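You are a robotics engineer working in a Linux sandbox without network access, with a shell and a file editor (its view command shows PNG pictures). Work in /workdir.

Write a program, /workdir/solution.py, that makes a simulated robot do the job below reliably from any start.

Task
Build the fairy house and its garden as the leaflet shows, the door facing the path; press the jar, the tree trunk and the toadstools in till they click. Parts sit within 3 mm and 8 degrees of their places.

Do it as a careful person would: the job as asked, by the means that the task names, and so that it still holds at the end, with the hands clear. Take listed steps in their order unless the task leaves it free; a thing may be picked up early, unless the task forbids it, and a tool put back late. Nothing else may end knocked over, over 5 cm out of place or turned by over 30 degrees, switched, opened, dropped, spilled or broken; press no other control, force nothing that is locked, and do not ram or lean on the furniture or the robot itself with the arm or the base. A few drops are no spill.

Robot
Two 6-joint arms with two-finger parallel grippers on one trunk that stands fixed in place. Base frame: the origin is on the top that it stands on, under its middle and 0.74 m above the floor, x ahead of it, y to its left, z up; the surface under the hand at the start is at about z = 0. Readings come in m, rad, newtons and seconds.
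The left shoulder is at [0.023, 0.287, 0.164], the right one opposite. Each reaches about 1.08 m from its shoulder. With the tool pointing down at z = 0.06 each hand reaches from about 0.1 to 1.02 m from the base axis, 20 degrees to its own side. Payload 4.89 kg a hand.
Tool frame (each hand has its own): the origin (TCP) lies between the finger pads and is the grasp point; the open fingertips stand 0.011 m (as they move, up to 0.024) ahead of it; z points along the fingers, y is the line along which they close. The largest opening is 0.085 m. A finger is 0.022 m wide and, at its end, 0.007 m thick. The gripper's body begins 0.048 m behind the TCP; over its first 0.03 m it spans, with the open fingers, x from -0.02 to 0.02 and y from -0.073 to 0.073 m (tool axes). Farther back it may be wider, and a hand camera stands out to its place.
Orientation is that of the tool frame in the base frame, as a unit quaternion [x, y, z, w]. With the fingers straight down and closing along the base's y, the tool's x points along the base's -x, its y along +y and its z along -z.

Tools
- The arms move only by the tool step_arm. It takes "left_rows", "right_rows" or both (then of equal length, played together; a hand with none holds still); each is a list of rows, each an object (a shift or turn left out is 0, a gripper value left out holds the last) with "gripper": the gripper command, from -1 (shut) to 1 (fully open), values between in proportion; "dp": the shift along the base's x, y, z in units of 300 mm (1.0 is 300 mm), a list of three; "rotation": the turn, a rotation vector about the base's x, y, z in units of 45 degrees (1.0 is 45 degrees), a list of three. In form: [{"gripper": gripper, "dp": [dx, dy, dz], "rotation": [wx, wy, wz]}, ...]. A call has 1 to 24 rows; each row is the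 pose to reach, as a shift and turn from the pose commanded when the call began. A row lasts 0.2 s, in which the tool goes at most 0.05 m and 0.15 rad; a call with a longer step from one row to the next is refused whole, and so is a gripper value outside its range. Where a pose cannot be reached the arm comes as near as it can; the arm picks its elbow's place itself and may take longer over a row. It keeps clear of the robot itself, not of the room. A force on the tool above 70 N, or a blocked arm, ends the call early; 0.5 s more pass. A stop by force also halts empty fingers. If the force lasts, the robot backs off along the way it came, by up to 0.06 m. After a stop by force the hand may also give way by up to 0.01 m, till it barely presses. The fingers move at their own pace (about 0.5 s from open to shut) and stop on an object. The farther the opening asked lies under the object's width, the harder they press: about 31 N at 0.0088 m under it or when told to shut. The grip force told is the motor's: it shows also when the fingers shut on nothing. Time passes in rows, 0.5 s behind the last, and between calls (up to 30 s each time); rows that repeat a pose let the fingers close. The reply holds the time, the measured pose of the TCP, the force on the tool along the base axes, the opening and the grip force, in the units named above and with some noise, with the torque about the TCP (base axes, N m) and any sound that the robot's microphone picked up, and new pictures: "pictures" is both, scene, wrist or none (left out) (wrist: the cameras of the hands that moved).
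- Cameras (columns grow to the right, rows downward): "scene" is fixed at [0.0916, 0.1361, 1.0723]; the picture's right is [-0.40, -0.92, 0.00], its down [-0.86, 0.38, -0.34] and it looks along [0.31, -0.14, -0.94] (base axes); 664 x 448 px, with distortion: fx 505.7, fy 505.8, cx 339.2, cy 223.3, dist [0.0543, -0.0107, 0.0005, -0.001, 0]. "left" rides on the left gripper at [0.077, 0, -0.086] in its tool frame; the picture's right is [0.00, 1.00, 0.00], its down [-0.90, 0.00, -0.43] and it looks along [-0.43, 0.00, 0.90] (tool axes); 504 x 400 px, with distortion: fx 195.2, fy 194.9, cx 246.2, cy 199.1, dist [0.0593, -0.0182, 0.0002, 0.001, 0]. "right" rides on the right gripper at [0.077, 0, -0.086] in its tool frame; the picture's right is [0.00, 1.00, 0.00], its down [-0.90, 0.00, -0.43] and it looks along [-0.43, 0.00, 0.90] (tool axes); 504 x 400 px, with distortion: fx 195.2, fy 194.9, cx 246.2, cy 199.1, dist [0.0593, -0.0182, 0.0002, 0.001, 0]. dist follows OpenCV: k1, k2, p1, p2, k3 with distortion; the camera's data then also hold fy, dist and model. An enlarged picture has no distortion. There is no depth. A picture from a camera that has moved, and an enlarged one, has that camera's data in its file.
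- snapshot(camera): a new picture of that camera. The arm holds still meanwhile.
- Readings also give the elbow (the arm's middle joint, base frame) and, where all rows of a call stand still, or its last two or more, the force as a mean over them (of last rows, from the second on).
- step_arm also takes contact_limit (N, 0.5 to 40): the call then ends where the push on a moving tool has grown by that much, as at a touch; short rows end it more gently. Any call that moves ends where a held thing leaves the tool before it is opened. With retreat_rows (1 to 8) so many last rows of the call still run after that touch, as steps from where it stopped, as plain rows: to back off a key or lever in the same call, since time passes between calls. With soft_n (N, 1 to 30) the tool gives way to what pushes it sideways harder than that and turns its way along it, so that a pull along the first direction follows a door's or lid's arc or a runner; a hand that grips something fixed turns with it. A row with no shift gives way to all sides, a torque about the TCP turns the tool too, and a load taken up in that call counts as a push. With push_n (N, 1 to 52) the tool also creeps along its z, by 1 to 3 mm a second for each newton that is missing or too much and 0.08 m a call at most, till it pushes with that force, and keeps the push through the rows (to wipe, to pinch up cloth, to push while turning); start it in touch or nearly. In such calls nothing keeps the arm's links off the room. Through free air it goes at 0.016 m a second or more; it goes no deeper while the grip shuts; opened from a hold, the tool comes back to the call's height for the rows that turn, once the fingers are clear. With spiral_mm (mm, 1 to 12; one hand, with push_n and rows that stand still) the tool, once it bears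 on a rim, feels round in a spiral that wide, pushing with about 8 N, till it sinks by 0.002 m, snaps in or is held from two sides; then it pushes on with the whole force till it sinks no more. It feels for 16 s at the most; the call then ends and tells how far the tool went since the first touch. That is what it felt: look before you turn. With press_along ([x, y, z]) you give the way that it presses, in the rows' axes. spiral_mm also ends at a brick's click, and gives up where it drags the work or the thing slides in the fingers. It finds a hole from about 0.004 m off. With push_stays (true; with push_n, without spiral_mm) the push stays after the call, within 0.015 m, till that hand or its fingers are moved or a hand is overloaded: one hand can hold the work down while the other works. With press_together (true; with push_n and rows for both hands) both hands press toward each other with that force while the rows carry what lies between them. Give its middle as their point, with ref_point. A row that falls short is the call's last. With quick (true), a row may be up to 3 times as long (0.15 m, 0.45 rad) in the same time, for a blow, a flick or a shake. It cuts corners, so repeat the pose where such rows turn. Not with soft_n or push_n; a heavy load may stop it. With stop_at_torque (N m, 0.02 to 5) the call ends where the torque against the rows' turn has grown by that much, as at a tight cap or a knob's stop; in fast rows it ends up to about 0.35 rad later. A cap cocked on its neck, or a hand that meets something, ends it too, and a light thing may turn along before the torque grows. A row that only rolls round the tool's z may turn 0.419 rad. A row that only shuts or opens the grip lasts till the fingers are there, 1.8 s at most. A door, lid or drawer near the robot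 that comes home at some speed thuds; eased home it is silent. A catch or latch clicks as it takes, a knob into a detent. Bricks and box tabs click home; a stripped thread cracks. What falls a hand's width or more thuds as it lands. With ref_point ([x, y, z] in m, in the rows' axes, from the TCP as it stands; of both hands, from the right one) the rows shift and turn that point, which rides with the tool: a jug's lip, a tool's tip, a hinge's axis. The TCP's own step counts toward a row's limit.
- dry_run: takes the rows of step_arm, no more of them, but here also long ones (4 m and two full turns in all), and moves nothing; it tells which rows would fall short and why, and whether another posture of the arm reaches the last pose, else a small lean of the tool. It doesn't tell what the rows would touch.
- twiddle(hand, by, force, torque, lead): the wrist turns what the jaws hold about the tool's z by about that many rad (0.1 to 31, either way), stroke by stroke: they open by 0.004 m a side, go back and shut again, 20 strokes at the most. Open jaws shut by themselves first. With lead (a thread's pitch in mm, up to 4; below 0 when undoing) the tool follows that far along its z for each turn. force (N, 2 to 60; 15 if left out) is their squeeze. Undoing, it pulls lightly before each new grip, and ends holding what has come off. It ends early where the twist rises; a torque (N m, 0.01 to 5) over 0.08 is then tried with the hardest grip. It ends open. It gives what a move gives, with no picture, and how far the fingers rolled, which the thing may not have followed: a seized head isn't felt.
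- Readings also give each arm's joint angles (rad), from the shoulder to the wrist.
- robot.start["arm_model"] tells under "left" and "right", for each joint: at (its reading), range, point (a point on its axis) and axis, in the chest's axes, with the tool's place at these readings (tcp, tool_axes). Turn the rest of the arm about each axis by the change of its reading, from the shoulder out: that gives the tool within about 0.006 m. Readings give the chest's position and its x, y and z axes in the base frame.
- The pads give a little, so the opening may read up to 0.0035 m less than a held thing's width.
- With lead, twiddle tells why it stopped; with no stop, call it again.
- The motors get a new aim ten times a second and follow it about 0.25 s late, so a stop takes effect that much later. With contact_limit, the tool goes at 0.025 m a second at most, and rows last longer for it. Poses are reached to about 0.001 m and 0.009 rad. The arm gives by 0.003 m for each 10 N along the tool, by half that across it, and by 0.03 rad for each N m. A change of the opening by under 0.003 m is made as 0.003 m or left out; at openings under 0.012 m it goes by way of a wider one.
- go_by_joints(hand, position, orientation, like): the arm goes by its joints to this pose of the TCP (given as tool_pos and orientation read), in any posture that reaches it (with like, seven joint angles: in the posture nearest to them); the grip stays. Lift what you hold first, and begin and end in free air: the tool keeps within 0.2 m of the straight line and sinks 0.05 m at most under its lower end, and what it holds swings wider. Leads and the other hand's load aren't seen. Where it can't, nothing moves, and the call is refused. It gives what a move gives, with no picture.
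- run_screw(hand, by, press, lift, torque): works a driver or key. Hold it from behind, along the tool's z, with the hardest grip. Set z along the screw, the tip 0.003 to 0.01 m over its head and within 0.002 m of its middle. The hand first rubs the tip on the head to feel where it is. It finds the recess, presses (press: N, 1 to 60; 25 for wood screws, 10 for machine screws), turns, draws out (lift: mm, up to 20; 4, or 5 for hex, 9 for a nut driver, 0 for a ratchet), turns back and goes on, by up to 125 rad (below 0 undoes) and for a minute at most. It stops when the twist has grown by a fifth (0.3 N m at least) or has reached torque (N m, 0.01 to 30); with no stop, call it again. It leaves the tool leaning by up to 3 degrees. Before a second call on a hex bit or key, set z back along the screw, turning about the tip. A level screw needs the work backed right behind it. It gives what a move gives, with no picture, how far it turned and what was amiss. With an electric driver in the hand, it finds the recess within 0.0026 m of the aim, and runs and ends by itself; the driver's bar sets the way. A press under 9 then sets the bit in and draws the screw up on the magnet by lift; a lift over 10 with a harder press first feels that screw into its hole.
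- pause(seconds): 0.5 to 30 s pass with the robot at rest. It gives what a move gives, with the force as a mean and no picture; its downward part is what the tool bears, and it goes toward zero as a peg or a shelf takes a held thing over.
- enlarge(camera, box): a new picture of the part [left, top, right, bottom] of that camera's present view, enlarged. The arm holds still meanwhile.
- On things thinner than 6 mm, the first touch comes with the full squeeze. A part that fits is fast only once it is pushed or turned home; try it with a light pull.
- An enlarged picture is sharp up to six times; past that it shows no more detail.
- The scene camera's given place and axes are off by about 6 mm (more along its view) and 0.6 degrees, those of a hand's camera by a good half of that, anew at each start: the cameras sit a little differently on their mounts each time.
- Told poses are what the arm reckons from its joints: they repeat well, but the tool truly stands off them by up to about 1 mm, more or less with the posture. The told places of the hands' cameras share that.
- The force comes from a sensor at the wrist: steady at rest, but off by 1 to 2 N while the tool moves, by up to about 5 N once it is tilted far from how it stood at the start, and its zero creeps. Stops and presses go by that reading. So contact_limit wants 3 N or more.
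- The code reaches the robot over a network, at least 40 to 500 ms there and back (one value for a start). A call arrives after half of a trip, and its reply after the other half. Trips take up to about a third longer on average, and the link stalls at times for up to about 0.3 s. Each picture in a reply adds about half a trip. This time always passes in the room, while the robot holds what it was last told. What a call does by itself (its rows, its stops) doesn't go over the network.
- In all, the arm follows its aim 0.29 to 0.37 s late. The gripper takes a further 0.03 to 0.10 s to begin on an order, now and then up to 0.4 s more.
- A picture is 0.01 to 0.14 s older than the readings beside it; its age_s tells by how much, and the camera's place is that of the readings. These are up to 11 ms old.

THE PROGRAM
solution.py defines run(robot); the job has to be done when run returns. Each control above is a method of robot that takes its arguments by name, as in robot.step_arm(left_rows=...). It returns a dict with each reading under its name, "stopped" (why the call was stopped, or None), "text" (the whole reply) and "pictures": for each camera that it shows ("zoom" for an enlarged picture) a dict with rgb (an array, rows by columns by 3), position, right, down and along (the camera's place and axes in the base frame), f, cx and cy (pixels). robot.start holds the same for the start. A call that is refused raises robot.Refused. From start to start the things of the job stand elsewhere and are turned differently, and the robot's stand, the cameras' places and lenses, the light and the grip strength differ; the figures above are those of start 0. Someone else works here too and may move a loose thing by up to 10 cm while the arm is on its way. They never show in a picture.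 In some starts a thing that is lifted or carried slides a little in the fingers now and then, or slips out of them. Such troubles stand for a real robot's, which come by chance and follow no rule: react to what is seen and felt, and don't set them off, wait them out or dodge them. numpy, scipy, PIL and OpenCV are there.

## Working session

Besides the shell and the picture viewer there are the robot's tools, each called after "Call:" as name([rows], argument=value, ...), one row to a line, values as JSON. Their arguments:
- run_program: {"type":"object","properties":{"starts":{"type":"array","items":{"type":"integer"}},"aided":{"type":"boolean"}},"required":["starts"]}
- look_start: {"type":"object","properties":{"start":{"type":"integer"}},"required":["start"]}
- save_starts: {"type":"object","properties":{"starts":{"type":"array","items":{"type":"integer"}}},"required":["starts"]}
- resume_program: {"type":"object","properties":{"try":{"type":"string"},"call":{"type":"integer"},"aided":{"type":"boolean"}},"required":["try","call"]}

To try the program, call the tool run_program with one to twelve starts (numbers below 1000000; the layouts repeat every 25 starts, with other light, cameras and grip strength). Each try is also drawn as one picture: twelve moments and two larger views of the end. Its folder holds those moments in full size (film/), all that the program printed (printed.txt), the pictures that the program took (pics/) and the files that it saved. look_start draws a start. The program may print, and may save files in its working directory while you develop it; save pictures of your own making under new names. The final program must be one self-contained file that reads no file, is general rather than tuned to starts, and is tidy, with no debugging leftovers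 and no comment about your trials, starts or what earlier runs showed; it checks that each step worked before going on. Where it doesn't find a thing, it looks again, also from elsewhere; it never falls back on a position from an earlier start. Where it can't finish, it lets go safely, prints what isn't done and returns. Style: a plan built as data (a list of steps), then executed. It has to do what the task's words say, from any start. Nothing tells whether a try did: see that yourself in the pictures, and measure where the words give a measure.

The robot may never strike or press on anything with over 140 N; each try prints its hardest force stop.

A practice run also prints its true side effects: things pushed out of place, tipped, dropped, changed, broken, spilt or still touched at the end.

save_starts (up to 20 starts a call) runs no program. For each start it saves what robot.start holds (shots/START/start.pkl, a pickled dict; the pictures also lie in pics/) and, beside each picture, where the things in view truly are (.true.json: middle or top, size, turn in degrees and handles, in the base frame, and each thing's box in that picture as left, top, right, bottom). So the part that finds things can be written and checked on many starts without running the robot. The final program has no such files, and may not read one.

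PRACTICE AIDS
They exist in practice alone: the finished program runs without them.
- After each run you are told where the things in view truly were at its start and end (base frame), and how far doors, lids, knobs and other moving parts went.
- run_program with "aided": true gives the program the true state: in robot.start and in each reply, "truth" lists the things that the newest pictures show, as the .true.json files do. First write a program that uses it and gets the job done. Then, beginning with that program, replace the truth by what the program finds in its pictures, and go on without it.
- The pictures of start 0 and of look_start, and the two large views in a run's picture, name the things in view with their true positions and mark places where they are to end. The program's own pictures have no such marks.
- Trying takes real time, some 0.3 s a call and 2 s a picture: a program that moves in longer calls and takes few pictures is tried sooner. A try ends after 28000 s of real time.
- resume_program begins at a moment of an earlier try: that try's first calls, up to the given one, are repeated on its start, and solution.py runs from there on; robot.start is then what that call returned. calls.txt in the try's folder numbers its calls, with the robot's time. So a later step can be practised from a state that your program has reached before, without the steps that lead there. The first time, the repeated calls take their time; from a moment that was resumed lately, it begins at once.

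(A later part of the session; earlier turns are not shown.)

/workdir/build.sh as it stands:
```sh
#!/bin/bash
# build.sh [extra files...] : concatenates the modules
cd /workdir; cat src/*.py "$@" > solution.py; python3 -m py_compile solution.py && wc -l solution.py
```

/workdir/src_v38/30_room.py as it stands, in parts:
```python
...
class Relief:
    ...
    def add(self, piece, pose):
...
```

```bash
cd /workdir; ./build.sh; for s in 152 177 202 227 252 277 302 327; do echo == $s; sed -n '/examine bird/,$p' runs/039_start$s/log.txt | grep -v hunch | cut -c1-165; done
```

```text
2101 solution.py
== 152
 128.2 examine bird pic 20 0.84 [185.8, 450.3, 8.5] tilt 107 dir 15 yaw -138 True | err [1.8, -0.7, 0.5] true tilt 107 yaw -130.0
 128.2 PLAN bird #51 left cost 2.8 w 22 open 36/36 lean 34/34 to [285.0, 75.2, 30.5] tilt 107 dir -105 yaw 102 
 159.2 track bird pic 21 sup 0.95 moved [-0.8, -0.5, 0.0] | err [1.0, -1.2, 0.5] true tilt 107 yaw -130.0
 164.2   lower short -0.0
 167.6   holding 15.2 35 N
 184.1    #66 {'contact_limit': 4.5} [282.5, 65.6, 49.8] [0.5, 1.7, -0.9] 0.0152  in row 11 (left hand): touch; the commanded pose now lies on the row's line, as far
 184.1   lower short 0.8
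 194.5 examine bird pic 23 0.88 [280.8, 82.0, 30.8] tilt 88 dir -107 yaw -19 True | err [-0.2, -0.0, -0.2] true tilt 88 yaw -19.0
 194.5 BUILT bird [-119.8, -4.2, -75.2] 92.3 cpu 86
 194.5 BUILT roof [1.9, 311.8, -74.6] 0.1 cpu 86
 194.5 BUILT chimney pot [-155.4, 259.5, -123.6] 1.0 cpu 86
 194.5 BUILT left side fence [-51.6, -325.2, -4.4] 89.8 cpu 86
 194.5 BUILT left front fence [2.2, -384.5, -4.1] 0.3 cpu 86
 194.5 BUILT right front fence [-53.3, -240.8, -5.6] 1.1 cpu 86
 194.5 BUILT right side fence [-106.8, -111.2, -5.1] 89.9 cpu 86
 194.5 BUILT arch [122.4, -265.6, -4.7] 0.6 cpu 86
 194.5 inspect []
== 177
 121.8 examine bird pic 20 0.82 [184.5, 450.1, 8.6] tilt 108 dir 15 yaw -130 True | err [0.5, -0.9, 0.6] true tilt 107 yaw -130.0
 121.8 PLAN bird #51 left cost 5.8 w 22 open 36/36 lean 34/34 to [285.0, 75.0, 30.6] tilt 108 dir -105 yaw 110 
 161.6 track bird pic 21 sup 0.98 moved [-0.5, -0.3, -0.0] | err [-0.1, -1.2, 0.6] true tilt 107 yaw -130.0
 166.4   lower short -0.3
 167.6   holding 22.5 19 N
 183.2   lower short 0.8
 191.9 examine bird pic 23 0.87 [283.7, 74.7, 30.5] tilt 107 dir -105 yaw 110 True | err [-1.3, -0.3, 0.5] true tilt 107 yaw 110.0
 191.9 BUILT bird [-115.5, -11.3, -75.5] 109.7 cpu 95
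 191.9 BUILT roof [1.9, 311.9, -74.2] 0.1 cpu 95
 191.9 BUILT chimney pot [-155.6, 259.7, -123.5] 0.4 cpu 95
 191.9 BUILT left side fence [-51.1, -419.2, -4.3] 89.9 cpu 95
 191.9 BUILT left front fence [2.8, -289.8, -4.4] 0.3 cpu 95
 191.9 BUILT right front fence [-52.3, -146.1, -3.6] 0.2 cpu 95
 191.9 BUILT right side fence [-106.5, -205.2, -4.3] 90.0 cpu 95
 191.9 BUILT arch [122.7, -265.2, -4.5] 1.6 cpu 95
 191.9 inspect []
== 202
 120.0 examine bird pic 20 0.84 [183.8, 450.4, 8.6] tilt 108 dir 15 yaw -138 True | err [-0.2, -0.6, 0.6] true tilt 107 yaw -130.0
 120.0 PLAN bird #51 left cost 2.8 w 22 open 36/36 lean 34/34 to [345.0, 90.6, 30.6] tilt 108 dir -105 yaw 102 
 151.7 track bird pic 21 sup 0.96 moved [0.2, -0.5, -0.0] | err [0.1, -1.0, 0.6] true tilt 107 yaw -130.0
 156.7   lower short -0.0
 157.8   holding 22.4 20 N
 173.6    #65 {'contact_limit': 4.5} [343.0, 80.3, 49.7] [1.1, 1.6, -0.6] 0.0224  in row 11 (left hand): touch; the commanded pose now lies on the row's line, as far
 173.6   lower short 1.0
 182.9 examine bird pic 23 0.83 [344.9, 88.7, 30.7] tilt 110 dir -107 yaw 118 True | err [-2.1, -0.3, 0.7] true tilt 110 yaw 118.0
 182.9 BUILT bird [-55.1, 2.1, -75.4] 113.2 cpu 88
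 182.9 BUILT roof [0.4, 311.5, -74.9] 0.4 cpu 88
 182.9 BUILT chimney pot [-157.1, 259.2, -124.0] 0.1 cpu 88
 182.9 BUILT left side fence [-51.9, -419.9, -4.8] 89.9 cpu 88
 182.9 BUILT left front fence [-53.1, -384.9, -4.7] 0.3 cpu 88
 182.9 BUILT right front fence [2.3, -146.4, -4.7] 0.1 cpu 88
 182.9 BUILT right side fence [-106.9, -111.3, -4.8] 89.9 cpu 88
 182.9 BUILT arch [122.9, -265.8, -5.4] 0.5 cpu 88
 182.9 inspect []
== 227
 122.6 examine bird pic 20 0.84 [184.4, 450.6, 8.5] tilt 108 dir 15 yaw -130 True | err [0.4, -0.4, 0.5] true tilt 107 yaw -130.0
 122.6 PLAN bird #51 left cost 5.8 w 22 open 36/36 lean 34/34 to [285.0, 74.7, 30.5] tilt 108 dir -105 yaw 110 
 161.2 track bird pic 21 sup 0.99 moved [-0.3, -0.4, -0.0] | err [0.1, -0.8, 0.5] true tilt 107 yaw -130.0
 166.1   lower short -0.1
 167.3   holding 22.4 18 N
 183.1    #65 {'contact_limit': 4.5} [282.8, 64.8, 49.1] [-2.1, -1.6, -0.3] 0.0224  in row 10 (left hand): touch; the commanded pose now lies on the row's line, as f
 183.1   lower short 0.6
 192.2 examine bird pic 23 0.84 [283.8, 74.7, 30.5] tilt 107 dir -105 yaw 109 True | err [-1.2, -0.3, 0.5] true tilt 107 yaw 110.0
 192.2 BUILT bird [-115.3, -10.9, -75.5] 109.4 cpu 95
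 192.2 BUILT roof [2.1, 312.6, -74.9] 0.1 cpu 95
 192.2 BUILT chimney pot [-155.7, 260.4, -124.3] 0.1 cpu 95
 192.2 BUILT left side fence [-106.6, -323.6, -2.1] 89.8 cpu 95
 192.2 BUILT left front fence [1.9, -382.9, -5.9] 0.7 cpu 95
 192.2 BUILT right front fence [2.1, -144.3, -6.0] 0.2 cpu 95
 192.2 BUILT right side fence [-107.4, -203.9, -5.2] 90.0 cpu 95
 192.2 BUILT arch [121.5, -264.1, -4.9] 0.7 cpu 95
 192.2 inspect []
== 252
 173.5 examine bird pic 33 0.84 [185.5, 449.8, 8.5] tilt 108 dir 15 yaw -130 True | err [1.5, -1.2, 0.5] true tilt 107 yaw -130.0
 173.5 PLAN bird #82 left cost 5.8 w 22 open 36/36 lean 34/34 to [285.0, 74.4, 30.5] tilt 108 dir -105 yaw 110 
 208.6 track bird pic 34 sup 0.98 moved [-1.2, -0.2, 0.0] | err [0.3, -1.4, 0.5] true tilt 107 yaw -130.0
 212.9   lower short 0.2
 214.2    #90 {} [194.6, 452.4, 27.5] [0.3, 1.3, 0.7] 0.0173  in row 1 (left hand): the held thing left the tool; the commanded pose is now the measured o []
 215.3   holding 13.1 29 N
 229.7    #97 {'contact_limit': 4.5} [282.6, 63.2, 54.2] [1.1, -2.1, 2.2] 0.0128  in row 9 (left hand): touch; the commanded pose now lies on the row's line, as far 
 229.7   lower short 3.8
 238.5 examine bird pic 36 0.85 [281.8, 74.6, 31.2] tilt 104 dir -91 yaw 28 True | err [-1.2, -0.4, 0.2] true tilt 104 yaw 28.0
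 238.5 BUILT bird [-118.3, -10.8, -74.8] 105.4 cpu 112
 238.5 BUILT roof [1.7, 312.2, -74.4] 0.1 cpu 112
 238.5 BUILT chimney pot [-155.8, 260.3, -123.4] 1.0 cpu 112
 238.5 BUILT left side fence [-106.9, -419.3, -4.0] 89.8 cpu 112
 238.5 BUILT left front fence [2.3, -384.3, -4.2] 0.6 cpu 112
 238.5 BUILT right front fence [-52.9, -146.4, -4.4] 0.9 cpu 112
 238.5 BUILT right side fence [-51.5, -110.9, -4.0] 89.8 cpu 112
 238.5 BUILT arch [122.5, -265.4, -4.5] 0.4 cpu 112
 238.5 inspect []
== 277
 120.7 examine bird pic 20 0.84 [185.0, 449.7, 8.4] tilt 107 dir 15 yaw -129 True | err [1.0, -1.3, 0.4] true tilt 107 yaw -130.0
 120.7 PLAN bird #51 left cost 5.8 w 22 open 36/36 lean 34/34 to [285.0, 74.8, 30.4] tilt 107 dir -105 yaw 111 
 160.4 track bird pic 21 sup 0.98 moved [-0.3, 0.2, -0.0] | err [0.6, -1.0, 0.4] true tilt 107 yaw -130.0
 165.2   lower short -0.1
 166.3   holding 22.5 22 N
 181.7    #65 {'contact_limit': 4.5} [283.0, 64.1, 49.5] [1.7, -0.1, 3.0] 0.0225  in row 9 (left hand): touch; the commanded pose now lies on the row's line, as far 
 181.7   lower short 1.1
 190.2 examine bird pic 23 0.85 [286.8, 72.6, 30.7] tilt 110 dir -107 yaw 117 True | err [-0.2, -0.4, 0.7] true tilt 110 yaw 117.0
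 190.2 BUILT bird [-112.6, -13.2, -75.3] 113.7 cpu 96
 190.2 BUILT roof [2.3, 311.8, -74.3] 0.1 cpu 96
 190.2 BUILT chimney pot [-155.1, 259.4, -123.7] 0.8 cpu 96
 190.2 BUILT left side fence [-51.3, -324.6, -4.5] 89.8 cpu 96
 190.2 BUILT left front fence [2.8, -384.0, -4.4] 0.4 cpu 96
 190.2 BUILT right front fence [-52.3, -146.0, -4.2] 0.7 cpu 96
 190.2 BUILT right side fence [-106.3, -205.0, -4.4] 89.9 cpu 96
 190.2 BUILT arch [123.0, -264.7, -4.9] 0.7 cpu 96
 190.2 inspect []
== 302
 124.6 examine bird pic 20 0.80 [184.2, 450.4, 8.8] tilt 108 dir 15 yaw -136 True | err [0.2, -0.6, 0.8] true tilt 107 yaw -130.0
 124.6 PLAN bird #51 left cost 5.8 w 22 open 36/36 lean 34/34 to [285.0, 75.0, 30.8] tilt 108 dir -105 yaw 104 
 164.9 track bird pic 21 sup 0.99 moved [-0.0, -0.8, -0.0] | err [0.2, -1.4, 0.7] true tilt 107 yaw -130.0
 169.7   lower short 0.3
 171.1   holding 16.5 9 N
 186.9   lower short 0.8
 195.8 examine bird pic 23 0.86 [281.6, 75.4, 31.1] tilt 104 dir -91 yaw 30 True | err [-1.4, 0.4, 0.1] true tilt 104 yaw 31.0
 195.8 BUILT bird [-118.3, -10.6, -75.0] 104.9 cpu 94
 195.8 BUILT roof [0.9, 312.3, -74.2] 0.1 cpu 94
 195.8 BUILT chimney pot [-156.1, 260.4, -123.1] 0.5 cpu 94
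 195.8 BUILT left side fence [-51.7, -325.6, -4.1] 90.0 cpu 94
 195.8 BUILT left front fence [-52.8, -290.4, -4.3] 0.2 cpu 94
 195.8 BUILT right front fence [2.2, -240.9, -4.1] 0.2 cpu 94
 195.8 BUILT right side fence [-107.0, -205.8, -4.1] 90.0 cpu 94
 195.8 BUILT arch [122.5, -265.5, -4.8] 0.6 cpu 94
 195.8 inspect []
== 327
 127.1 examine bird pic 20 0.83 [184.3, 450.1, 8.5] tilt 107 dir 15 yaw -137 True | err [0.3, -0.9, 0.5] true tilt 107 yaw -130.0
 127.1 PLAN bird #51 left cost 2.8 w 22 open 36/36 lean 34/34 to [285.0, 74.7, 30.5] tilt 107 dir -105 yaw 103 
 156.3 track bird pic 21 sup 0.93 moved [-0.2, -0.8, -0.0] | err [0.1, -1.7, 0.5] true tilt 107 yaw -130.0
 161.5   lower short -0.1
 162.8   holding 22.4 20 N
 178.7   lower short 0.6
 187.9 examine bird pic 23 0.87 [284.3, 73.9, 30.4] tilt 107 dir -104 yaw 110 True | err [-1.7, -0.1, 0.4] true tilt 107 yaw 110.0
 187.9 BUILT bird [-113.8, -11.8, -75.6] 109.0 cpu 87
 187.9 BUILT roof [2.8, 312.2, -74.6] 0.1 cpu 87
 187.9 BUILT chimney pot [-154.8, 259.9, -123.9] 0.9 cpu 87
 187.9 BUILT left side fence [-51.7, -324.0, -5.2] 90.0 cpu 87
 187.9 BUILT left front fence [-52.5, -289.6, -3.3] 0.7 cpu 87
 187.9 BUILT right front fence [2.2, -239.4, -5.2] 0.3 cpu 87
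 187.9 BUILT right side fence [-107.0, -204.4, -5.1] 90.0 cpu 87
 187.9 BUILT arch [121.8, -264.5, -4.7] 0.9 cpu 87
 187.9 inspect []
```

Call:
run_program(starts=[162,163,164,165,166,167,168,169,170,171,172,173], aided=false)

```text
start 162: the program ran to its end; ended at 905 s after 530 calls; force stops 0; side effects: none; picture: runs/040_start162/film.png
truly, at the start (base frame, m): garden slab middle [0.4, 0.055, 0.016], turned -87.0 degrees; small electric candle middle [0.281, 0.226, 0.037], turned 175.0 degrees; spotted roof middle [0.427, 0.362, 0.043], turned 90.0 degrees; chimney pot middle [0.27, 0.31, 0.022], turned 90.0 degrees; tree crown middle [0.315, 0.373, 0.037], turned 90.0 degrees; little bird middle [0.349, 0.424, 0.017], turned 178.0 degrees; picket fence middle [0.275, -0.168, 0.029], turned -90.0 degrees; picket fence middle [0.275, -0.262, 0.029], turned -90.0 degrees; picket fence middle [0.33, -0.168, 0.029], turned -90.0 degrees; picket fence middle [0.33, -0.262, 0.029], turned -90.0 degrees; garden arch middle [0.45, -0.215, 0.042], turned -90.0 degrees; cottage jar middle [0.486, 0.263, 0.047], turned -27.0 degrees; tree trunk middle [0.38, 0.245, 0.043], turned 90.0 degrees; toadstool middle [0.39, -0.153, 0.028], turned 90.0 degrees; toadstool middle [0.471, -0.094, 0.01], turned 36.0 degrees; toadstool middle [0.286, -0.337, 0.01], turned 89.0 degrees
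truly, at the end (base frame, m): garden slab middle [0.4, 0.055, 0.016], turned -87.0 degrees; spotted roof middle [0.429, 0.057, 0.117], turned 47.0 degrees; chimney pot middle [0.429, 0.056, 0.146], turned 62.0 degrees; tree crown middle [0.45, 0.143, 0.081], turned 44.0 degrees; little bird middle [0.451, 0.143, 0.106], turned -87.0 degrees; picket fence middle [0.391, -0.053, 0.033], turned -178.0 degrees; picket fence middle [0.335, -0.02, 0.033], turned -87.0 degrees; picket fence middle [0.329, 0.124, 0.033], turned -88.0 degrees; picket fence middle [0.382, 0.161, 0.033], turned 2.0 degrees; garden arch middle [0.332, 0.052, 0.046], turned -88.0 degrees; cottage jar middle [0.43, 0.056, 0.061], turned -88.0 degrees; tree trunk middle [0.45, 0.143, 0.047], turned 77.0 degrees; toadstool middle [0.457, -0.021, 0.032], turned 107.0 degrees; toadstool middle [0.38, -0.004, 0.032], turned -38.0 degrees; toadstool middle [0.376, 0.112, 0.032], turned -150.0 degrees; yellow t-shirt middle [0.583, 0.619, 0.032], its own corners (two of the hem, then the upper outer ends) [[0.504, 0.615, 0.001], [0.576, 0.623, 0.001], [0.632, 0.521, 0.001], [0.528, 0.696, 0.001]], the middle of its top edge [0.667, 0.596, 0.005], 21% lying open
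The fairy house and its garden are built.

start 163: the program ran to its end; ended at 1033 s after 635 calls; force stops 0; side effects: none; picture: runs/040_start163/film.png
truly, at the start (base frame, m): garden slab middle [0.448, 0.099, 0.016], turned 89.0 degrees; small electric candle middle [0.237, 0.274, 0.037], turned 94.0 degrees; spotted roof middle [0.384, 0.414, 0.043], turned 91.0 degrees; chimney pot middle [0.329, 0.252, 0.015], turned -14.0 degrees; tree crown middle [0.272, 0.424, 0.037], turned 91.0 degrees; little bird middle [0.286, 0.485, 0.008], turned -146.0 degrees; picket fence middle [0.275, -0.118, 0.029], turned -90.0 degrees; picket fence middle [0.275, -0.212, 0.029], turned -90.0 degrees; picket fence middle [0.33, -0.118, 0.029], turned -90.0 degrees; picket fence middle [0.33, -0.212, 0.029], turned -90.0 degrees; garden arch middle [0.45, -0.165, 0.042], turned -90.0 degrees; cottage jar middle [0.434, 0.317, 0.047], turned 0.0 degrees; tree trunk middle [0.338, 0.296, 0.043], turned 91.0 degrees; toadstool middle [0.437, -0.052, 0.01], turned 12.0 degrees; toadstool middle [0.364, -0.326, 0.01], turned -38.0 degrees; toadstool middle [0.39, -0.227, 0.028], turned 90.0 degrees
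truly, at the end (base frame, m): garden slab middle [0.448, 0.099, 0.016], turned 89.0 degrees; spotted roof middle [0.417, 0.1, 0.117], turned 40.0 degrees; chimney pot middle [0.417, 0.1, 0.146], turned -33.0 degrees; tree crown middle [0.392, 0.014, 0.081], turned 42.0 degrees; little bird middle [0.391, 0.014, 0.106], turned 88.0 degrees; picket fence middle [0.464, 0.206, 0.033], turned 179.0 degrees; picket fence middle [0.518, 0.17, 0.033], turned -91.0 degrees; picket fence middle [0.515, 0.026, 0.033], turned -91.0 degrees; picket fence middle [0.46, -0.008, 0.033], turned -1.0 degrees; garden arch middle [0.516, 0.098, 0.046], turned -91.0 degrees; cottage jar middle [0.418, 0.1, 0.061], turned 89.0 degrees; tree trunk middle [0.392, 0.014, 0.047], turned 57.0 degrees; toadstool middle [0.471, 0.157, 0.032], turned 63.0 degrees; toadstool middle [0.397, 0.178, 0.032], turned 1.0 degrees; toadstool middle [0.469, 0.041, 0.032], turned 111.0 degrees; yellow t-shirt middle [0.583, 0.669, 0.032], its own corners (two of the hem, then the upper outer ends) [[0.504, 0.665, 0.001], [0.576, 0.673, 0.001], [0.632, 0.571, 0.001], [0.528, 0.746, 0.001]], the middle of its top edge [0.667, 0.646, 0.005], 21% lying open
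The fairy house and its garden are built.

start 164: the program ran to its end; ended at 1019 s after 570 calls; force stops 0; side effects: none; picture: runs/040_start164/film.png
truly, at the start (base frame, m): garden slab middle [0.332, 0.059, 0.016], turned -91.0 degrees; small electric candle middle [0.215, 0.219, 0.037], turned 90.0 degrees; spotted roof middle [0.35, 0.361, 0.043], turned 91.0 degrees; tree crown middle [0.238, 0.371, 0.037], turned 91.0 degrees; little bird middle [0.27, 0.318, 0.024], turned -89.0 degrees; picket fence middle [0.175, -0.168, 0.029], turned -90.0 degrees; picket fence middle [0.175, -0.262, 0.029], turned -90.0 degrees; picket fence middle [0.23, -0.168, 0.029], turned -90.0 degrees; picket fence middle [0.23, -0.262, 0.029], turned -90.0 degrees; garden arch middle [0.35, -0.215, 0.042], turned -90.0 degrees; cottage jar middle [0.364, 0.269, 0.057], turned -54.0 degrees; tree trunk middle [0.305, 0.243, 0.043], turned 91.0 degrees; toadstool middle [0.238, -0.342, 0.01], turned -64.0 degrees; toadstool middle [0.366, -0.348, 0.01], turned -46.0 degrees; toadstool middle [0.241, -0.1, 0.01], turned -152.0 degrees; fairy house leaflet middle [0.539, 0.027, 0.133], turned -90.0 degrees
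truly, at the end (base frame, m): garden slab middle [0.332, 0.059, 0.016], turned -91.0 degrees; spotted roof middle [0.363, 0.058, 0.117], turned 49.0 degrees; chimney pot middle [0.363, 0.058, 0.146], turned 11.0 degrees; tree crown middle [0.389, 0.144, 0.081], turned 61.0 degrees; little bird middle [0.39, 0.144, 0.106], turned -91.0 degrees; picket fence middle [0.263, -0.011, 0.033], turned -91.0 degrees; picket fence middle [0.316, -0.047, 0.033], turned 179.0 degrees; picket fence middle [0.266, 0.133, 0.033], turned -91.0 degrees; picket fence middle [0.321, 0.167, 0.033], turned -1.0 degrees; garden arch middle [0.264, 0.061, 0.046], turned -91.0 degrees; cottage jar middle [0.362, 0.058, 0.061], turned -91.0 degrees; tree trunk middle [0.389, 0.144, 0.047], turned 72.0 degrees; toadstool middle [0.383, -0.02, 0.032], turned 177.0 degrees; toadstool middle [0.309, 0.002, 0.032], turned -80.0 degrees; toadstool middle [0.312, 0.118, 0.032], turned -147.0 degrees; fairy house leaflet middle [0.539, 0.027, 0.133], turned -90.0 degrees
The fairy house and its garden are built.

start 165: the program ran to its end; ended at 1127 s after 631 calls; force stops 0; side effects: none; picture: runs/040_start165/film.png
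truly, at the start (base frame, m): garden slab middle [0.295, 0.0, 0.016], turned -90.0 degrees; small electric candle middle [0.19, 0.237, 0.037], turned -53.0 degrees; spotted roof middle [0.327, 0.312, 0.043], turned 90.0 degrees; chimney pot middle [0.233, 0.138, 0.008], turned 1.0 degrees; tree crown middle [0.215, 0.323, 0.037], turned 90.0 degrees; little bird middle [0.338, 0.413, 0.017], turned 73.0 degrees; picket fence middle [0.164, -0.207, 0.029], turned -90.0 degrees; picket fence middle [0.164, -0.301, 0.029], turned -90.0 degrees; picket fence middle [0.219, -0.207, 0.029], turned -90.0 degrees; picket fence middle [0.219, -0.301, 0.029], turned -90.0 degrees; garden arch middle [0.339, -0.254, 0.042], turned -90.0 degrees; cottage jar middle [0.367, 0.185, 0.047], turned 106.0 degrees; tree trunk middle [0.28, 0.195, 0.043], turned 90.0 degrees; toadstool middle [0.279, -0.192, 0.028], turned 90.0 degrees; toadstool middle [0.39, -0.274, 0.01], turned 50.0 degrees; toadstool middle [0.384, -0.146, 0.01], turned 88.0 degrees
truly, at the end (base frame, m): garden slab middle [0.295, -0.001, 0.016], turned -90.0 degrees; small electric candle middle [0.325, -0.001, 0.047], turned -72.0 degrees; spotted roof middle [0.325, 0.0, 0.117], turned 36.0 degrees; chimney pot middle [0.324, 0.0, 0.146], turned -108.0 degrees; tree crown middle [0.349, 0.085, 0.081], turned 55.0 degrees; little bird middle [0.35, 0.085, 0.106], turned -90.0 degrees; picket fence middle [0.282, -0.107, 0.033], turned -180.0 degrees; picket fence middle [0.227, 0.071, 0.033], turned 90.0 degrees; picket fence middle [0.228, -0.073, 0.033], turned -90.0 degrees; picket fence middle [0.281, 0.107, 0.033], turned 0.0 degrees; garden arch middle [0.227, -0.001, 0.046], turned -90.0 degrees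; cottage jar middle [0.325, 0.0, 0.061], turned -90.0 degrees; tree trunk middle [0.349, 0.085, 0.047], turned 78.0 degrees; toadstool middle [0.274, -0.058, 0.032], turned 109.0 degrees; toadstool middle [0.349, -0.078, 0.032], turned -169.0 degrees; toadstool middle [0.273, 0.057, 0.032], turned 43.0 degrees
roof: stopped in row 4 (left hand): the held thing left the tool; the commanded pose is now the measured one; trying again
The fairy house and its garden are built.

start 166: the program ran to its end; ended at 1142 s after 603 calls; force stops 0; side effects: none; picture: runs/040_start166/film.png
truly, at the start (base frame, m): garden slab middle [0.276, 0.004, 0.016], turned -92.0 degrees; small electric candle middle [0.185, 0.182, 0.037], turned 161.0 degrees; spotted roof middle [0.327, 0.312, 0.043], turned 90.0 degrees; chimney pot middle [0.318, 0.154, 0.015], turned -32.0 degrees; tree crown middle [0.215, 0.323, 0.037], turned 90.0 degrees; little bird middle [0.229, 0.374, 0.017], turned -156.0 degrees; picket fence middle [0.175, -0.218, 0.029], turned -90.0 degrees; picket fence middle [0.175, -0.312, 0.029], turned -90.0 degrees; picket fence middle [0.23, -0.218, 0.029], turned -90.0 degrees; picket fence middle [0.23, -0.312, 0.029], turned -90.0 degrees; garden arch middle [0.35, -0.265, 0.042], turned -90.0 degrees; cottage jar middle [0.429, 0.22, 0.029], turned -7.0 degrees; tree trunk middle [0.28, 0.195, 0.043], turned 90.0 degrees; toadstool middle [0.52, -0.312, 0.01], turned 40.0 degrees; toadstool middle [0.4, -0.256, 0.016], turned -5.0 degrees; toadstool middle [0.269, -0.143, 0.01], turned 133.0 degrees
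truly, at the end (base frame, m): garden slab middle [0.276, 0.004, 0.016], turned -92.0 degrees; small electric candle middle [0.305, 0.003, 0.047], turned 143.0 degrees; spotted roof middle [0.305, 0.002, 0.117], turned 38.0 degrees; chimney pot middle [0.305, 0.002, 0.146], turned -50.0 degrees; tree crown middle [0.333, 0.088, 0.081], turned 65.0 degrees; little bird middle [0.334, 0.088, 0.106], turned -92.0 degrees; picket fence middle [0.204, -0.065, 0.033], turned -93.0 degrees; picket fence middle [0.257, -0.103, 0.033], turned 178.0 degrees; picket fence middle [0.267, 0.112, 0.033], turned -3.0 degrees; picket fence middle [0.211, 0.079, 0.033], turned 87.0 degrees; garden arch middle [0.208, 0.007, 0.046], turned -93.0 degrees; cottage jar middle [0.306, 0.003, 0.061], turned -92.0 degrees; tree trunk middle [0.333, 0.088, 0.047], turned 80.0 degrees; toadstool middle [0.325, -0.076, 0.032], turned 179.0 degrees; toadstool middle [0.251, -0.053, 0.032], turned -10.0 degrees; toadstool middle [0.256, 0.063, 0.032], turned 141.0 degrees
The fairy house and its garden are built.

start 167: the program ran to its end; ended at 908 s after 541 calls; force stops 0; side effects: none; picture: runs/040_start167/film.png
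truly, at the start (base frame, m): garden slab middle [0.363, 0.052, 0.016], turned -79.0 degrees; small electric candle middle [0.24, 0.255, 0.037], turned 90.0 degrees; spotted roof middle [0.377, 0.362, 0.043], turned 90.0 degrees; chimney pot middle [0.22, 0.31, 0.022], turned 90.0 degrees; tree crown middle [0.265, 0.373, 0.037], turned 90.0 degrees; little bird middle [0.296, 0.32, 0.024], turned -90.0 degrees; picket fence middle [0.22, -0.162, 0.029], turned -91.0 degrees; picket fence middle [0.218, -0.256, 0.029], turned -91.0 degrees; picket fence middle [0.275, -0.163, 0.029], turned -91.0 degrees; picket fence middle [0.273, -0.257, 0.029], turned -91.0 degrees; garden arch middle [0.394, -0.212, 0.042], turned -91.0 degrees; cottage jar middle [0.39, 0.27, 0.057], turned -55.0 degrees; tree trunk middle [0.33, 0.245, 0.043], turned 90.0 degrees; toadstool middle [0.315, -0.33, 0.01], turned 60.0 degrees; toadstool middle [0.334, -0.211, 0.028], turned 89.0 degrees; toadstool middle [0.429, -0.322, 0.01], turned -101.0 degrees
truly, at the end (base frame, m): garden slab middle [0.363, 0.052, 0.016], turned -79.0 degrees; small electric candle middle [0.393, 0.057, 0.047], turned 61.0 degrees; spotted roof middle [0.392, 0.058, 0.117], turned 39.0 degrees; chimney pot middle [0.392, 0.058, 0.146], turned 57.0 degrees; tree crown middle [0.401, 0.147, 0.081], turned 54.0 degrees; little bird middle [0.402, 0.148, 0.106], turned -79.0 degrees; picket fence middle [0.369, -0.056, 0.033], turned -169.0 degrees; picket fence middle [0.31, -0.032, 0.033], turned -79.0 degrees; picket fence middle [0.283, 0.11, 0.033], turned -79.0 degrees; picket fence middle [0.33, 0.155, 0.033], turned 11.0 degrees; garden arch middle [0.296, 0.039, 0.046], turned -80.0 degrees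; cottage jar middle [0.392, 0.057, 0.061], turned -78.0 degrees; tree trunk middle [0.4, 0.147, 0.047], turned 84.0 degrees; toadstool middle [0.429, -0.015, 0.032], turned -75.0 degrees; toadstool middle [0.352, -0.009, 0.032], turned 112.0 degrees; toadstool middle [0.331, 0.105, 0.032], turned -119.0 degrees
The fairy house and its garden are built.

start 168: the program ran to its end; ended at 1131 s after 646 calls; force stops 0; side effects: none; picture: runs/040_start168/film.png
truly, at the start (base frame, m): garden slab middle [0.328, -0.046, 0.016], turned -89.0 degrees; small electric candle middle [0.237, 0.152, 0.037], turned 91.0 degrees; spotted roof middle [0.373, 0.261, 0.043], turned 91.0 degrees; chimney pot middle [0.227, 0.339, 0.008], turned 167.0 degrees; tree crown middle [0.261, 0.27, 0.037], turned 91.0 degrees; little bird middle [0.292, 0.218, 0.024], turned -89.0 degrees; picket fence middle [0.225, -0.268, 0.029], turned -90.0 degrees; picket fence middle [0.225, -0.362, 0.029], turned -90.0 degrees; picket fence middle [0.28, -0.268, 0.029], turned -90.0 degrees; picket fence middle [0.28, -0.362, 0.029], turned -90.0 degrees; garden arch middle [0.4, -0.315, 0.042], turned -90.0 degrees; cottage jar middle [0.421, 0.163, 0.047], turned 154.0 degrees; tree trunk middle [0.327, 0.143, 0.043], turned 91.0 degrees; toadstool middle [0.349, -0.201, 0.01], turned -138.0 degrees; toadstool middle [0.34, -0.315, 0.028], turned 90.0 degrees; toadstool middle [0.295, -0.425, 0.01], turned 149.0 degrees
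truly, at the end (base frame, m): garden slab middle [0.328, -0.046, 0.016], turned -89.0 degrees; spotted roof middle [0.359, -0.045, 0.117], turned 49.0 degrees; chimney pot middle [0.359, -0.045, 0.146], turned 79.0 degrees; tree crown middle [0.381, 0.042, 0.081], turned 67.0 degrees; little bird middle [0.382, 0.042, 0.106], turned -89.0 degrees; picket fence middle [0.262, -0.119, 0.033], turned -88.0 degrees; picket fence middle [0.317, -0.153, 0.033], turned -179.0 degrees; picket fence middle [0.313, 0.061, 0.033], turned 1.0 degrees; picket fence middle [0.259, 0.024, 0.033], turned -89.0 degrees; garden arch middle [0.261, -0.047, 0.046], turned -89.0 degrees; cottage jar middle [0.358, -0.046, 0.061], turned -88.0 degrees; tree trunk middle [0.381, 0.041, 0.047], turned 77.0 degrees; toadstool middle [0.383, -0.123, 0.032], turned -156.0 degrees; toadstool middle [0.308, -0.104, 0.032], turned 121.0 degrees; toadstool middle [0.305, 0.011, 0.032], turned 105.0 degrees; yellow t-shirt middle [0.533, 0.52, 0.032], its own corners (two of the hem, then the upper outer ends) [[0.454, 0.515, 0.001], [0.526, 0.523, 0.001], [0.582, 0.421, 0.001], [0.478, 0.597, 0.001]], the middle of its top edge [0.617, 0.496, 0.005], 21% lying open
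yellow toadstool: stopped in row 4 (right hand): the held thing left the tool; the commanded pose is now the measured one; trying again
tree crown: the tree crown is not where it was; trying again
The fairy house and its garden are built.

start 169: the program ran to its end; ended at 1350 s after 634 calls; force stops 0; side effects: none; picture: runs/040_start169/film.png
truly, at the start (base frame, m): garden slab middle [0.35, 0.121, 0.016], turned 179.0 degrees; small electric candle middle [0.241, 0.35, 0.037], turned -104.0 degrees; spotted roof middle [0.409, 0.415, 0.043], turned 69.0 degrees; chimney pot middle [0.244, 0.422, 0.022], turned 69.0 degrees; tree crown middle [0.308, 0.465, 0.037], turned 69.0 degrees; little bird middle [0.319, 0.405, 0.024], turned -111.0 degrees; picket fence middle [0.234, -0.056, 0.029], turned -92.0 degrees; picket fence middle [0.23, -0.15, 0.029], turned -92.0 degrees; picket fence middle [0.289, -0.058, 0.029], turned -92.0 degrees; picket fence middle [0.285, -0.152, 0.029], turned -92.0 degrees; garden arch middle [0.407, -0.11, 0.042], turned -92.0 degrees; cottage jar middle [0.377, 0.282, 0.047], turned 147.0 degrees; tree trunk middle [0.324, 0.322, 0.043], turned 69.0 degrees; toadstool middle [0.349, -0.046, 0.028], turned 88.0 degrees; toadstool middle [0.379, -0.25, 0.021], turned -95.0 degrees; toadstool middle [0.266, -0.247, 0.01], turned -64.0 degrees
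truly, at the end (base frame, m): garden slab middle [0.35, 0.121, 0.016], turned 179.0 degrees; spotted roof middle [0.349, 0.09, 0.117], turned 21.0 degrees; chimney pot middle [0.349, 0.09, 0.146], turned 20.0 degrees; tree crown middle [0.436, 0.064, 0.081], turned -4.0 degrees; little bird middle [0.436, 0.063, 0.106], turned 179.0 degrees; picket fence middle [0.279, 0.19, 0.033], turned -1.0 degrees; picket fence middle [0.244, 0.137, 0.033], turned -91.0 degrees; picket fence middle [0.423, 0.188, 0.033], turned 178.0 degrees; picket fence middle [0.457, 0.133, 0.033], turned -91.0 degrees; garden arch middle [0.351, 0.189, 0.046], turned -2.0 degrees; cottage jar middle [0.35, 0.091, 0.061], turned -180.0 degrees; tree trunk middle [0.435, 0.065, 0.047], turned 26.0 degrees; toadstool middle [0.293, 0.144, 0.032], turned 115.0 degrees; toadstool middle [0.271, 0.07, 0.032], turned 40.0 degrees; toadstool middle [0.409, 0.142, 0.032], turned -59.0 degrees; yellow t-shirt middle [0.533, 0.719, 0.032], its own corners (two of the hem, then the upper outer ends) [[0.454, 0.715, 0.001], [0.526, 0.723, 0.001], [0.582, 0.621, 0.001], [0.478, 0.796, 0.001]], the middle of its top edge [0.617, 0.696, 0.005], 21% lying open
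The fairy house and its garden are built.

start 170: the program ran to its end; ended at 1144 s after 531 calls; force stops 0; side effects: none; picture: runs/040_start170/film.png
truly, at the start (base frame, m): garden slab middle [0.345, 0.05, 0.016], turned -90.0 degrees; small electric candle middle [0.214, 0.261, 0.037], turned 157.0 degrees; spotted roof middle [0.377, 0.362, 0.043], turned 90.0 degrees; chimney pot middle [0.22, 0.31, 0.022], turned 90.0 degrees; tree crown middle [0.265, 0.373, 0.037], turned 90.0 degrees; little bird middle [0.399, 0.201, 0.017], turned -170.0 degrees; picket fence middle [0.225, -0.168, 0.029], turned -90.0 degrees; picket fence middle [0.225, -0.262, 0.029], turned -90.0 degrees; picket fence middle [0.28, -0.168, 0.029], turned -90.0 degrees; picket fence middle [0.28, -0.262, 0.029], turned -90.0 degrees; garden arch middle [0.4, -0.215, 0.042], turned -90.0 degrees; cottage jar middle [0.39, 0.27, 0.057], turned -55.0 degrees; tree trunk middle [0.33, 0.245, 0.043], turned 90.0 degrees; toadstool middle [0.491, -0.175, 0.01], turned -126.0 degrees; toadstool middle [0.325, -0.098, 0.01], turned 22.0 degrees; toadstool middle [0.34, -0.277, 0.028], turned 90.0 degrees
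truly, at the end (base frame, m): garden slab middle [0.345, 0.05, 0.016], turned -90.0 degrees; spotted roof middle [0.375, 0.05, 0.117], turned 41.0 degrees; chimney pot middle [0.375, 0.05, 0.146], turned 87.0 degrees; tree crown middle [0.4, 0.136, 0.081], turned 56.0 degrees; little bird middle [0.401, 0.136, 0.106], turned -89.0 degrees; picket fence middle [0.331, -0.057, 0.033], turned 180.0 degrees; picket fence middle [0.277, -0.022, 0.033], turned -89.0 degrees; picket fence middle [0.277, 0.122, 0.033], turned -90.0 degrees; picket fence middle [0.331, 0.157, 0.033], turned 0.0 degrees; garden arch middle [0.277, 0.05, 0.046], turned -90.0 degrees; cottage jar middle [0.375, 0.05, 0.061], turned -89.0 degrees; tree trunk middle [0.399, 0.136, 0.047], turned 77.0 degrees; toadstool middle [0.323, -0.008, 0.032], turned -62.0 degrees; toadstool middle [0.398, -0.028, 0.032], turned -41.0 degrees; toadstool middle [0.323, 0.108, 0.032], turned 157.0 degrees; yellow t-shirt middle [0.533, 0.619, 0.032], its own corners (two of the hem, then the upper outer ends) [[0.454, 0.615, 0.001], [0.526, 0.623, 0.001], [0.582, 0.521, 0.001], [0.478, 0.696, 0.001]], the middle of its top edge [0.617, 0.596, 0.005], 21% lying open
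The fairy house and its garden are built.

start 171: the program ran to its end; ended at 1281 s after 683 calls; force stops 0; side effects: none; picture: runs/040_start171/film.png
truly, at the start (base frame, m): garden slab middle [0.4, 0.058, 0.016], turned -88.0 degrees; small electric candle middle [0.276, 0.216, 0.037], turned -89.0 degrees; spotted roof middle [0.426, 0.357, 0.043], turned 91.0 degrees; chimney pot middle [0.27, 0.302, 0.022], turned 91.0 degrees; tree crown middle [0.314, 0.366, 0.037], turned 91.0 degrees; little bird middle [0.366, 0.43, 0.009], turned -156.0 degrees; picket fence middle [0.263, -0.174, 0.029], turned -90.0 degrees; picket fence middle [0.263, -0.268, 0.029], turned -90.0 degrees; picket fence middle [0.318, -0.174, 0.029], turned -90.0 degrees; picket fence middle [0.318, -0.268, 0.029], turned -90.0 degrees; garden arch middle [0.438, -0.22, 0.042], turned -90.0 degrees; cottage jar middle [0.441, 0.266, 0.057], turned -54.0 degrees; tree trunk middle [0.382, 0.239, 0.043], turned 91.0 degrees; toadstool middle [0.317, -0.103, 0.01], turned -94.0 degrees; toadstool middle [0.464, -0.108, 0.01], turned -118.0 degrees; toadstool middle [0.461, -0.335, 0.01], turned -131.0 degrees
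truly, at the end (base frame, m): garden slab middle [0.401, 0.058, 0.016], turned -88.0 degrees; spotted roof middle [0.43, 0.06, 0.117], turned 46.0 degrees; chimney pot middle [0.43, 0.06, 0.146], turned 45.0 degrees; tree crown middle [0.451, 0.146, 0.081], turned 55.0 degrees; little bird middle [0.452, 0.146, 0.106], turned -88.0 degrees; picket fence middle [0.391, -0.05, 0.033], turned -178.0 degrees; picket fence middle [0.336, -0.017, 0.033], turned -87.0 degrees; picket fence middle [0.33, 0.127, 0.033], turned -88.0 degrees; picket fence middle [0.382, 0.164, 0.033], turned 2.0 degrees; garden arch middle [0.333, 0.055, 0.046], turned -88.0 degrees; cottage jar middle [0.43, 0.059, 0.061], turned -87.0 degrees; tree trunk middle [0.451, 0.146, 0.047], turned 88.0 degrees; toadstool middle [0.381, -0.001, 0.032], turned -80.0 degrees; toadstool middle [0.457, -0.018, 0.032], turned -142.0 degrees; toadstool middle [0.376, 0.115, 0.032], turned -133.0 degrees; yellow t-shirt middle [0.583, 0.619, 0.032], its own corners (two of the hem, then the upper outer ends) [[0.504, 0.615, 0.001], [0.576, 0.623, 0.001], [0.632, 0.521, 0.001], [0.528, 0.696, 0.001]], the middle of its top edge [0.667, 0.596, 0.005], 21% lying open
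bird: stopped in row 2 (left hand): the held thing left the tool; the commanded pose is now the measured one; trying again
bird: the bird does not go into its seat; trying again
The fairy house and its garden are built.

start 172: the program ran to its end; ended at 1018 s after 598 calls; force stops 0; side effects: none; picture: runs/040_start172/film.png
truly, at the start (base frame, m): garden slab middle [0.446, 0.105, 0.016], turned -89.0 degrees; small electric candle middle [0.261, 0.308, 0.037], turned 163.0 degrees; spotted roof middle [0.386, 0.438, 0.043], turned 95.0 degrees; chimney pot middle [0.364, 0.256, 0.015], turned -145.0 degrees; tree crown middle [0.274, 0.439, 0.037], turned 95.0 degrees; little bird middle [0.31, 0.389, 0.024], turned -85.0 degrees; picket fence middle [0.275, -0.118, 0.029], turned -90.0 degrees; picket fence middle [0.275, -0.212, 0.029], turned -90.0 degrees; picket fence middle [0.33, -0.118, 0.029], turned -90.0 degrees; picket fence middle [0.33, -0.212, 0.029], turned -90.0 degrees; garden arch middle [0.45, -0.165, 0.042], turned -90.0 degrees; cottage jar middle [0.448, 0.332, 0.047], turned -119.0 degrees; tree trunk middle [0.35, 0.318, 0.043], turned 95.0 degrees; toadstool middle [0.299, -0.04, 0.01], turned -175.0 degrees; toadstool middle [0.272, -0.276, 0.01], turned -21.0 degrees; toadstool middle [0.39, -0.227, 0.028], turned 90.0 degrees
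truly, at the end (base frame, m): garden slab middle [0.446, 0.105, 0.016], turned -89.0 degrees; small electric candle middle [0.476, 0.106, 0.047], turned 140.0 degrees; spotted roof middle [0.476, 0.106, 0.117], turned 48.0 degrees; chimney pot middle [0.475, 0.106, 0.146], turned -158.0 degrees; tree crown middle [0.499, 0.192, 0.081], turned 58.0 degrees; little bird middle [0.5, 0.192, 0.106], turned -89.0 degrees; picket fence middle [0.434, -0.002, 0.033], turned -179.0 degrees; picket fence middle [0.38, 0.032, 0.033], turned -89.0 degrees; picket fence middle [0.377, 0.176, 0.033], turned -89.0 degrees; picket fence middle [0.43, 0.212, 0.033], turned 1.0 degrees; garden arch middle [0.379, 0.104, 0.046], turned -89.0 degrees; cottage jar middle [0.476, 0.106, 0.061], turned -88.0 degrees; tree trunk middle [0.499, 0.192, 0.047], turned 85.0 degrees; toadstool middle [0.425, 0.047, 0.032], turned -167.0 degrees; toadstool middle [0.501, 0.028, 0.032], turned -82.0 degrees; toadstool middle [0.423, 0.163, 0.032], turned 137.0 degrees
The fairy house and its garden are built.

start 173: the program ran to its end; ended at 932 s after 543 calls; force stops 0; side effects: none; picture: runs/040_start173/film.png
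truly, at the start (base frame, m): garden slab middle [0.396, 0.026, 0.016], turned 180.0 degrees; small electric candle middle [0.28, 0.211, 0.037], turned 142.0 degrees; spotted roof middle [0.425, 0.296, 0.043], turned 90.0 degrees; chimney pot middle [0.275, 0.379, 0.015], turned 76.0 degrees; tree crown middle [0.313, 0.306, 0.037], turned 90.0 degrees; little bird middle [0.344, 0.253, 0.024], turned -90.0 degrees; picket fence middle [0.284, -0.215, 0.029], turned -90.0 degrees; picket fence middle [0.284, -0.309, 0.029], turned -90.0 degrees; picket fence middle [0.339, -0.215, 0.029], turned -90.0 degrees; picket fence middle [0.339, -0.309, 0.029], turned -90.0 degrees; garden arch middle [0.459, -0.262, 0.042], turned -90.0 degrees; cottage jar middle [0.548, 0.208, 0.028], turned -5.0 degrees; tree trunk middle [0.378, 0.178, 0.043], turned 90.0 degrees; toadstool middle [0.399, -0.2, 0.028], turned 90.0 degrees; toadstool middle [0.514, -0.199, 0.015], turned -44.0 degrees; toadstool middle [0.399, -0.324, 0.028], turned 90.0 degrees
truly, at the end (base frame, m): garden slab middle [0.396, 0.026, 0.016], turned 180.0 degrees; small electric candle middle [0.397, -0.004, 0.047], turned 117.0 degrees; spotted roof middle [0.396, -0.004, 0.117], turned 57.0 degrees; chimney pot middle [0.396, -0.003, 0.146], turned 29.0 degrees; tree crown middle [0.482, -0.027, 0.081], turned 57.0 degrees; little bird middle [0.482, -0.028, 0.106], turned 180.0 degrees; picket fence middle [0.325, 0.095, 0.033], turned 0.0 degrees; picket fence middle [0.29, 0.041, 0.033], turned -90.0 degrees; picket fence middle [0.469, 0.094, 0.033], turned 0.0 degrees; picket fence middle [0.504, 0.039, 0.033], turned -91.0 degrees; garden arch middle [0.397, 0.094, 0.046], turned 0.0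 degrees; cottage jar middle [0.396, -0.004, 0.061], turned -179.0 degrees; tree trunk middle [0.482, -0.028, 0.047], turned 79.0 degrees; toadstool middle [0.318, -0.026, 0.032], turned 120.0 degrees; toadstool middle [0.339, 0.049, 0.032], turned -105.0 degrees; toadstool middle [0.454, 0.048, 0.032], turned 138.0 degrees
The fairy house and its garden are built.
```

```bash
cd /workdir/dev; cat > endcheck.py <<'EOF'
import numpy as np,sys
SE={'candle':[(0,30,47)],'jar':[(0,30,61)],'roof':[(0,30,117)],'pot':[(0,30,146)],'trunk':[(-86,54,47)],'crown':[(-86,54,81)],'bird':[(-86,55,106)],
 'stool':[(-58,-22,32),(58,-22,32),(78,53,32)],'fence':[(-72,-68,33,0),(72,-68,33,0),(-107,-14,33,90),(107,-14,33,90)],'arch':[(0,-68,46,0)]}
for line in open(sys.argv[1]):
    if not line.strip(): continue
    n,*items=[x.split() for x in line.split(';')]
    s=np.array(n[1:],float); a=np.radians(s[2]); R=np.array([[np.cos(a),np.sin(a)],[-np.sin(a),np.cos(a)]])
    worst=(0,''); wa=(0,''); used=set()
    for k,*v in items:
        v=np.array(v,float); p=np.r_[R@(v[:2]-s[:2]),v[2]]
        seat=min(SE[k],key=lambda q:np.linalg.norm(p-q[:3])); used.add((k,seat)); worst=max(worst,(np.linalg.norm(p-seat[:3]),k))
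        if k in('jar','bird'): wa=max(wa,(abs((v[3]-s[2]+180)%360-180),k))
        if k in('fence','arch'): wa=max(wa,(abs((v[3]-s[2]-seat[3]+90)%180-90),k))
    print(n[0],'worst %.1f mm %s'%worst,'| %.0f deg %s'%wa,'| not listed:',[k for k in SE for q in SE[k] if (k,q) not in used])
EOF
cat > e040.txt <<'EOF'
162 400 55 -87;roof 429 57 117;pot 429 56 146;crown 450 143 81;bird 451 143 106 -87;fence 391 -53 33 -178;fence 335 -20 33 -87;fence 329 124 33 -88;fence 382 161 33 2;arch 332 52 46 -88;jar 430 56 61 -88;trunk 450 143 47;stool 457 -21 32;stool 380 -4 32;stool 376 112 32
163 448 99 89;roof 417 100 117;pot 417 100 146;crown 392 14 81;bird 391 14 106 88;fence 464 206 33 179;fence 518 170 33 -91;fence 515 26 33 -91;fence 460 -8 33 -1;arch 516 98 46 -91;jar 418 100 61 89;trunk 392 14 47;stool 471 157 32;stool 397 178 32;stool 469 41 32
164 332 59 -91;roof 363 58 117;pot 363 58 146;crown 389 144 81;bird 390 144 106 -91;fence 263 -11 33 -91;fence 316 -47 33 179;fence 266 133 33 -91;fence 321 167 33 -1;arch 264 61 46 -91;jar 362 58 61 -91;trunk 389 144 47;stool 383 -20 32;stool 309 2 32;stool 312 118 32
165 295 -1 -90;candle 325 -1 47;roof 325 0 117;pot 324 0 146;crown 349 85 81;bird 350 85 106 -90;fence 282 -107 33 -180;fence 227 71 33 90;fence 228 -73 33 -90;fence 281 107 33 0;arch 227 -1 46 -90;jar 325 0 61 -90;trunk 349 85 47;stool 274 -58 32;stool 349 -78 32;stool 273 57 32
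166 276 4 -92;candle 305 3 47;roof 305 2 117;pot 305 2 146;crown 333 88 81;bird 334 88 106 -92;fence 204 -65 33 -93;fence 257 -103 33 178;fence 267 112 33 -3;fence 211 79 33 87;arch 208 7 46 -93;jar 306 3 61 -92;trunk 333 88 47;stool 325 -76 32;stool 251 -53 32;stool 256 63 32
167 363 52 -79;candle 393 57 47;roof 392 58 117;pot 392 58 146;crown 401 147 81;bird 402 148 106 -79;fence 369 -56 33 -169;fence 310 -32 33 -79;fence 283 110 33 -79;fence 330 155 33 11;arch 296 39 46 -80;jar 392 57 61 -78;trunk 400 147 47;stool 429 -15 32;stool 352 -9 32;stool 331 105 32
168 328 -46 -89;roof 359 -45 117;pot 359 -45 146;crown 381 42 81;bird 382 42 106 -89;fence 262 -119 33 -88;fence 317 -153 33 -179;fence 313 61 33 1;fence 259 24 33 -89;arch 261 -47 46 -89;jar 358 -46 61 -88;trunk 381 41 47;stool 383 -123 32;stool 308 -104 32;stool 305 11 32
169 350 121 179;roof 349 90 117;pot 349 90 146;crown 436 64 81;bird 436 63 106 179;fence 279 190 33 -1;fence 244 137 33 -91;fence 423 188 33 178;fence 457 133 33 -91;arch 351 189 46 -2;jar 350 91 61 -180;trunk 435 65 47;stool 293 144 32;stool 271 70 32;stool 409 142 32
170 345 50 -90;roof 375 50 117;pot 375 50 146;crown 400 136 81;bird 401 136 106 -89;fence 331 -57 33 180;fence 277 -22 33 -89;fence 277 122 33 -90;fence 331 157 33 0;arch 277 50 46 -90;jar 375 50 61 -89;trunk 399 136 47;stool 323 -8 32;stool 398 -28 32;stool 323 108 32
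171 401 58 -88;roof 430 60 117;pot 430 60 146;crown 451 146 81;bird 452 146 106 -88;fence 391 -50 33 -178;fence 336 -17 33 -87;fence 330 127 33 -88;fence 382 164 33 2;arch 333 55 46 -88;jar 430 59 61 -87;trunk 451 146 47;stool 381 -1 32;stool 457 -18 32;stool 376 115 32
172 446 105 -89;candle 476 106 47;roof 476 106 117;pot 475 106 146;crown 499 192 81;bird 500 192 106 -89;fence 434 -2 33 -179;fence 380 32 33 -89;fence 377 176 33 -89;fence 430 212 33 1;arch 379 104 46 -89;jar 476 106 61 -88;trunk 499 192 47;stool 425 47 32;stool 501 28 32;stool 423 163 32
173 396 26 180;candle 397 -4 47;roof 396 -4 117;pot 396 -3 146;crown 482 -27 81;bird 482 -28 106 180;fence 325 95 33 0;fence 290 41 33 -90;fence 469 94 33 0;fence 504 39 33 -91;arch 397 94 46 0;jar 396 -4 61 -179;trunk 482 -28 47;stool 318 -26 32;stool 339 49 32;stool 454 48 32
EOF
python3 endcheck.py e040.txt; ls ../runs/040_start171/film; python3 - <<'EOF'
import cv2,numpy as np,glob
ims=[]
for s in range(162,174):
    f=sorted(glob.glob(f'/workdir/runs/040_start{s}/pics/*_zoom.png'))[-2]
    im=cv2.resize(cv2.imread(f),(378,300),interpolation=cv2.INTER_AREA); cv2.putText(im,str(s),(3,18),0,0.7,(0,0,255),2); ims.append(im)
cv2.imwrite('a.png',np.vstack([np.hstack(ims[k:k+4]) for k in range(0,12,4)]))
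EOF
```

```text
162 worst 1.6 mm fence | 1 deg jar | not listed: ['candle']
163 worst 1.1 mm roof | 1 deg bird | not listed: ['candle']
164 worst 1.5 mm trunk | 0 deg jar | not listed: ['candle']
165 worst 1.4 mm pot | 0 deg jar | not listed: []
166 worst 1.6 mm fence | 1 deg fence | not listed: []
167 worst 1.8 mm bird | 1 deg jar | not listed: []
168 worst 1.2 mm crown | 1 deg jar | not listed: ['candle']
169 worst 1.8 mm bird | 1 deg jar | not listed: ['candle']
170 worst 1.0 mm crown | 1 deg jar | not listed: ['candle']
171 worst 1.4 mm roof | 1 deg jar | not listed: ['candle']
172 worst 1.1 mm pot | 1 deg jar | not listed: []
173 worst 1.4 mm stool | 1 deg jar | not listed: []
00_0s.png
01_43s.png
02_84s.png
03_164s.png
04_234s.png
05_325s.png
06_405s.png
07_567s.png
08_777s.png
09_957s.png
10_1123s.png
11_1281s.png
```

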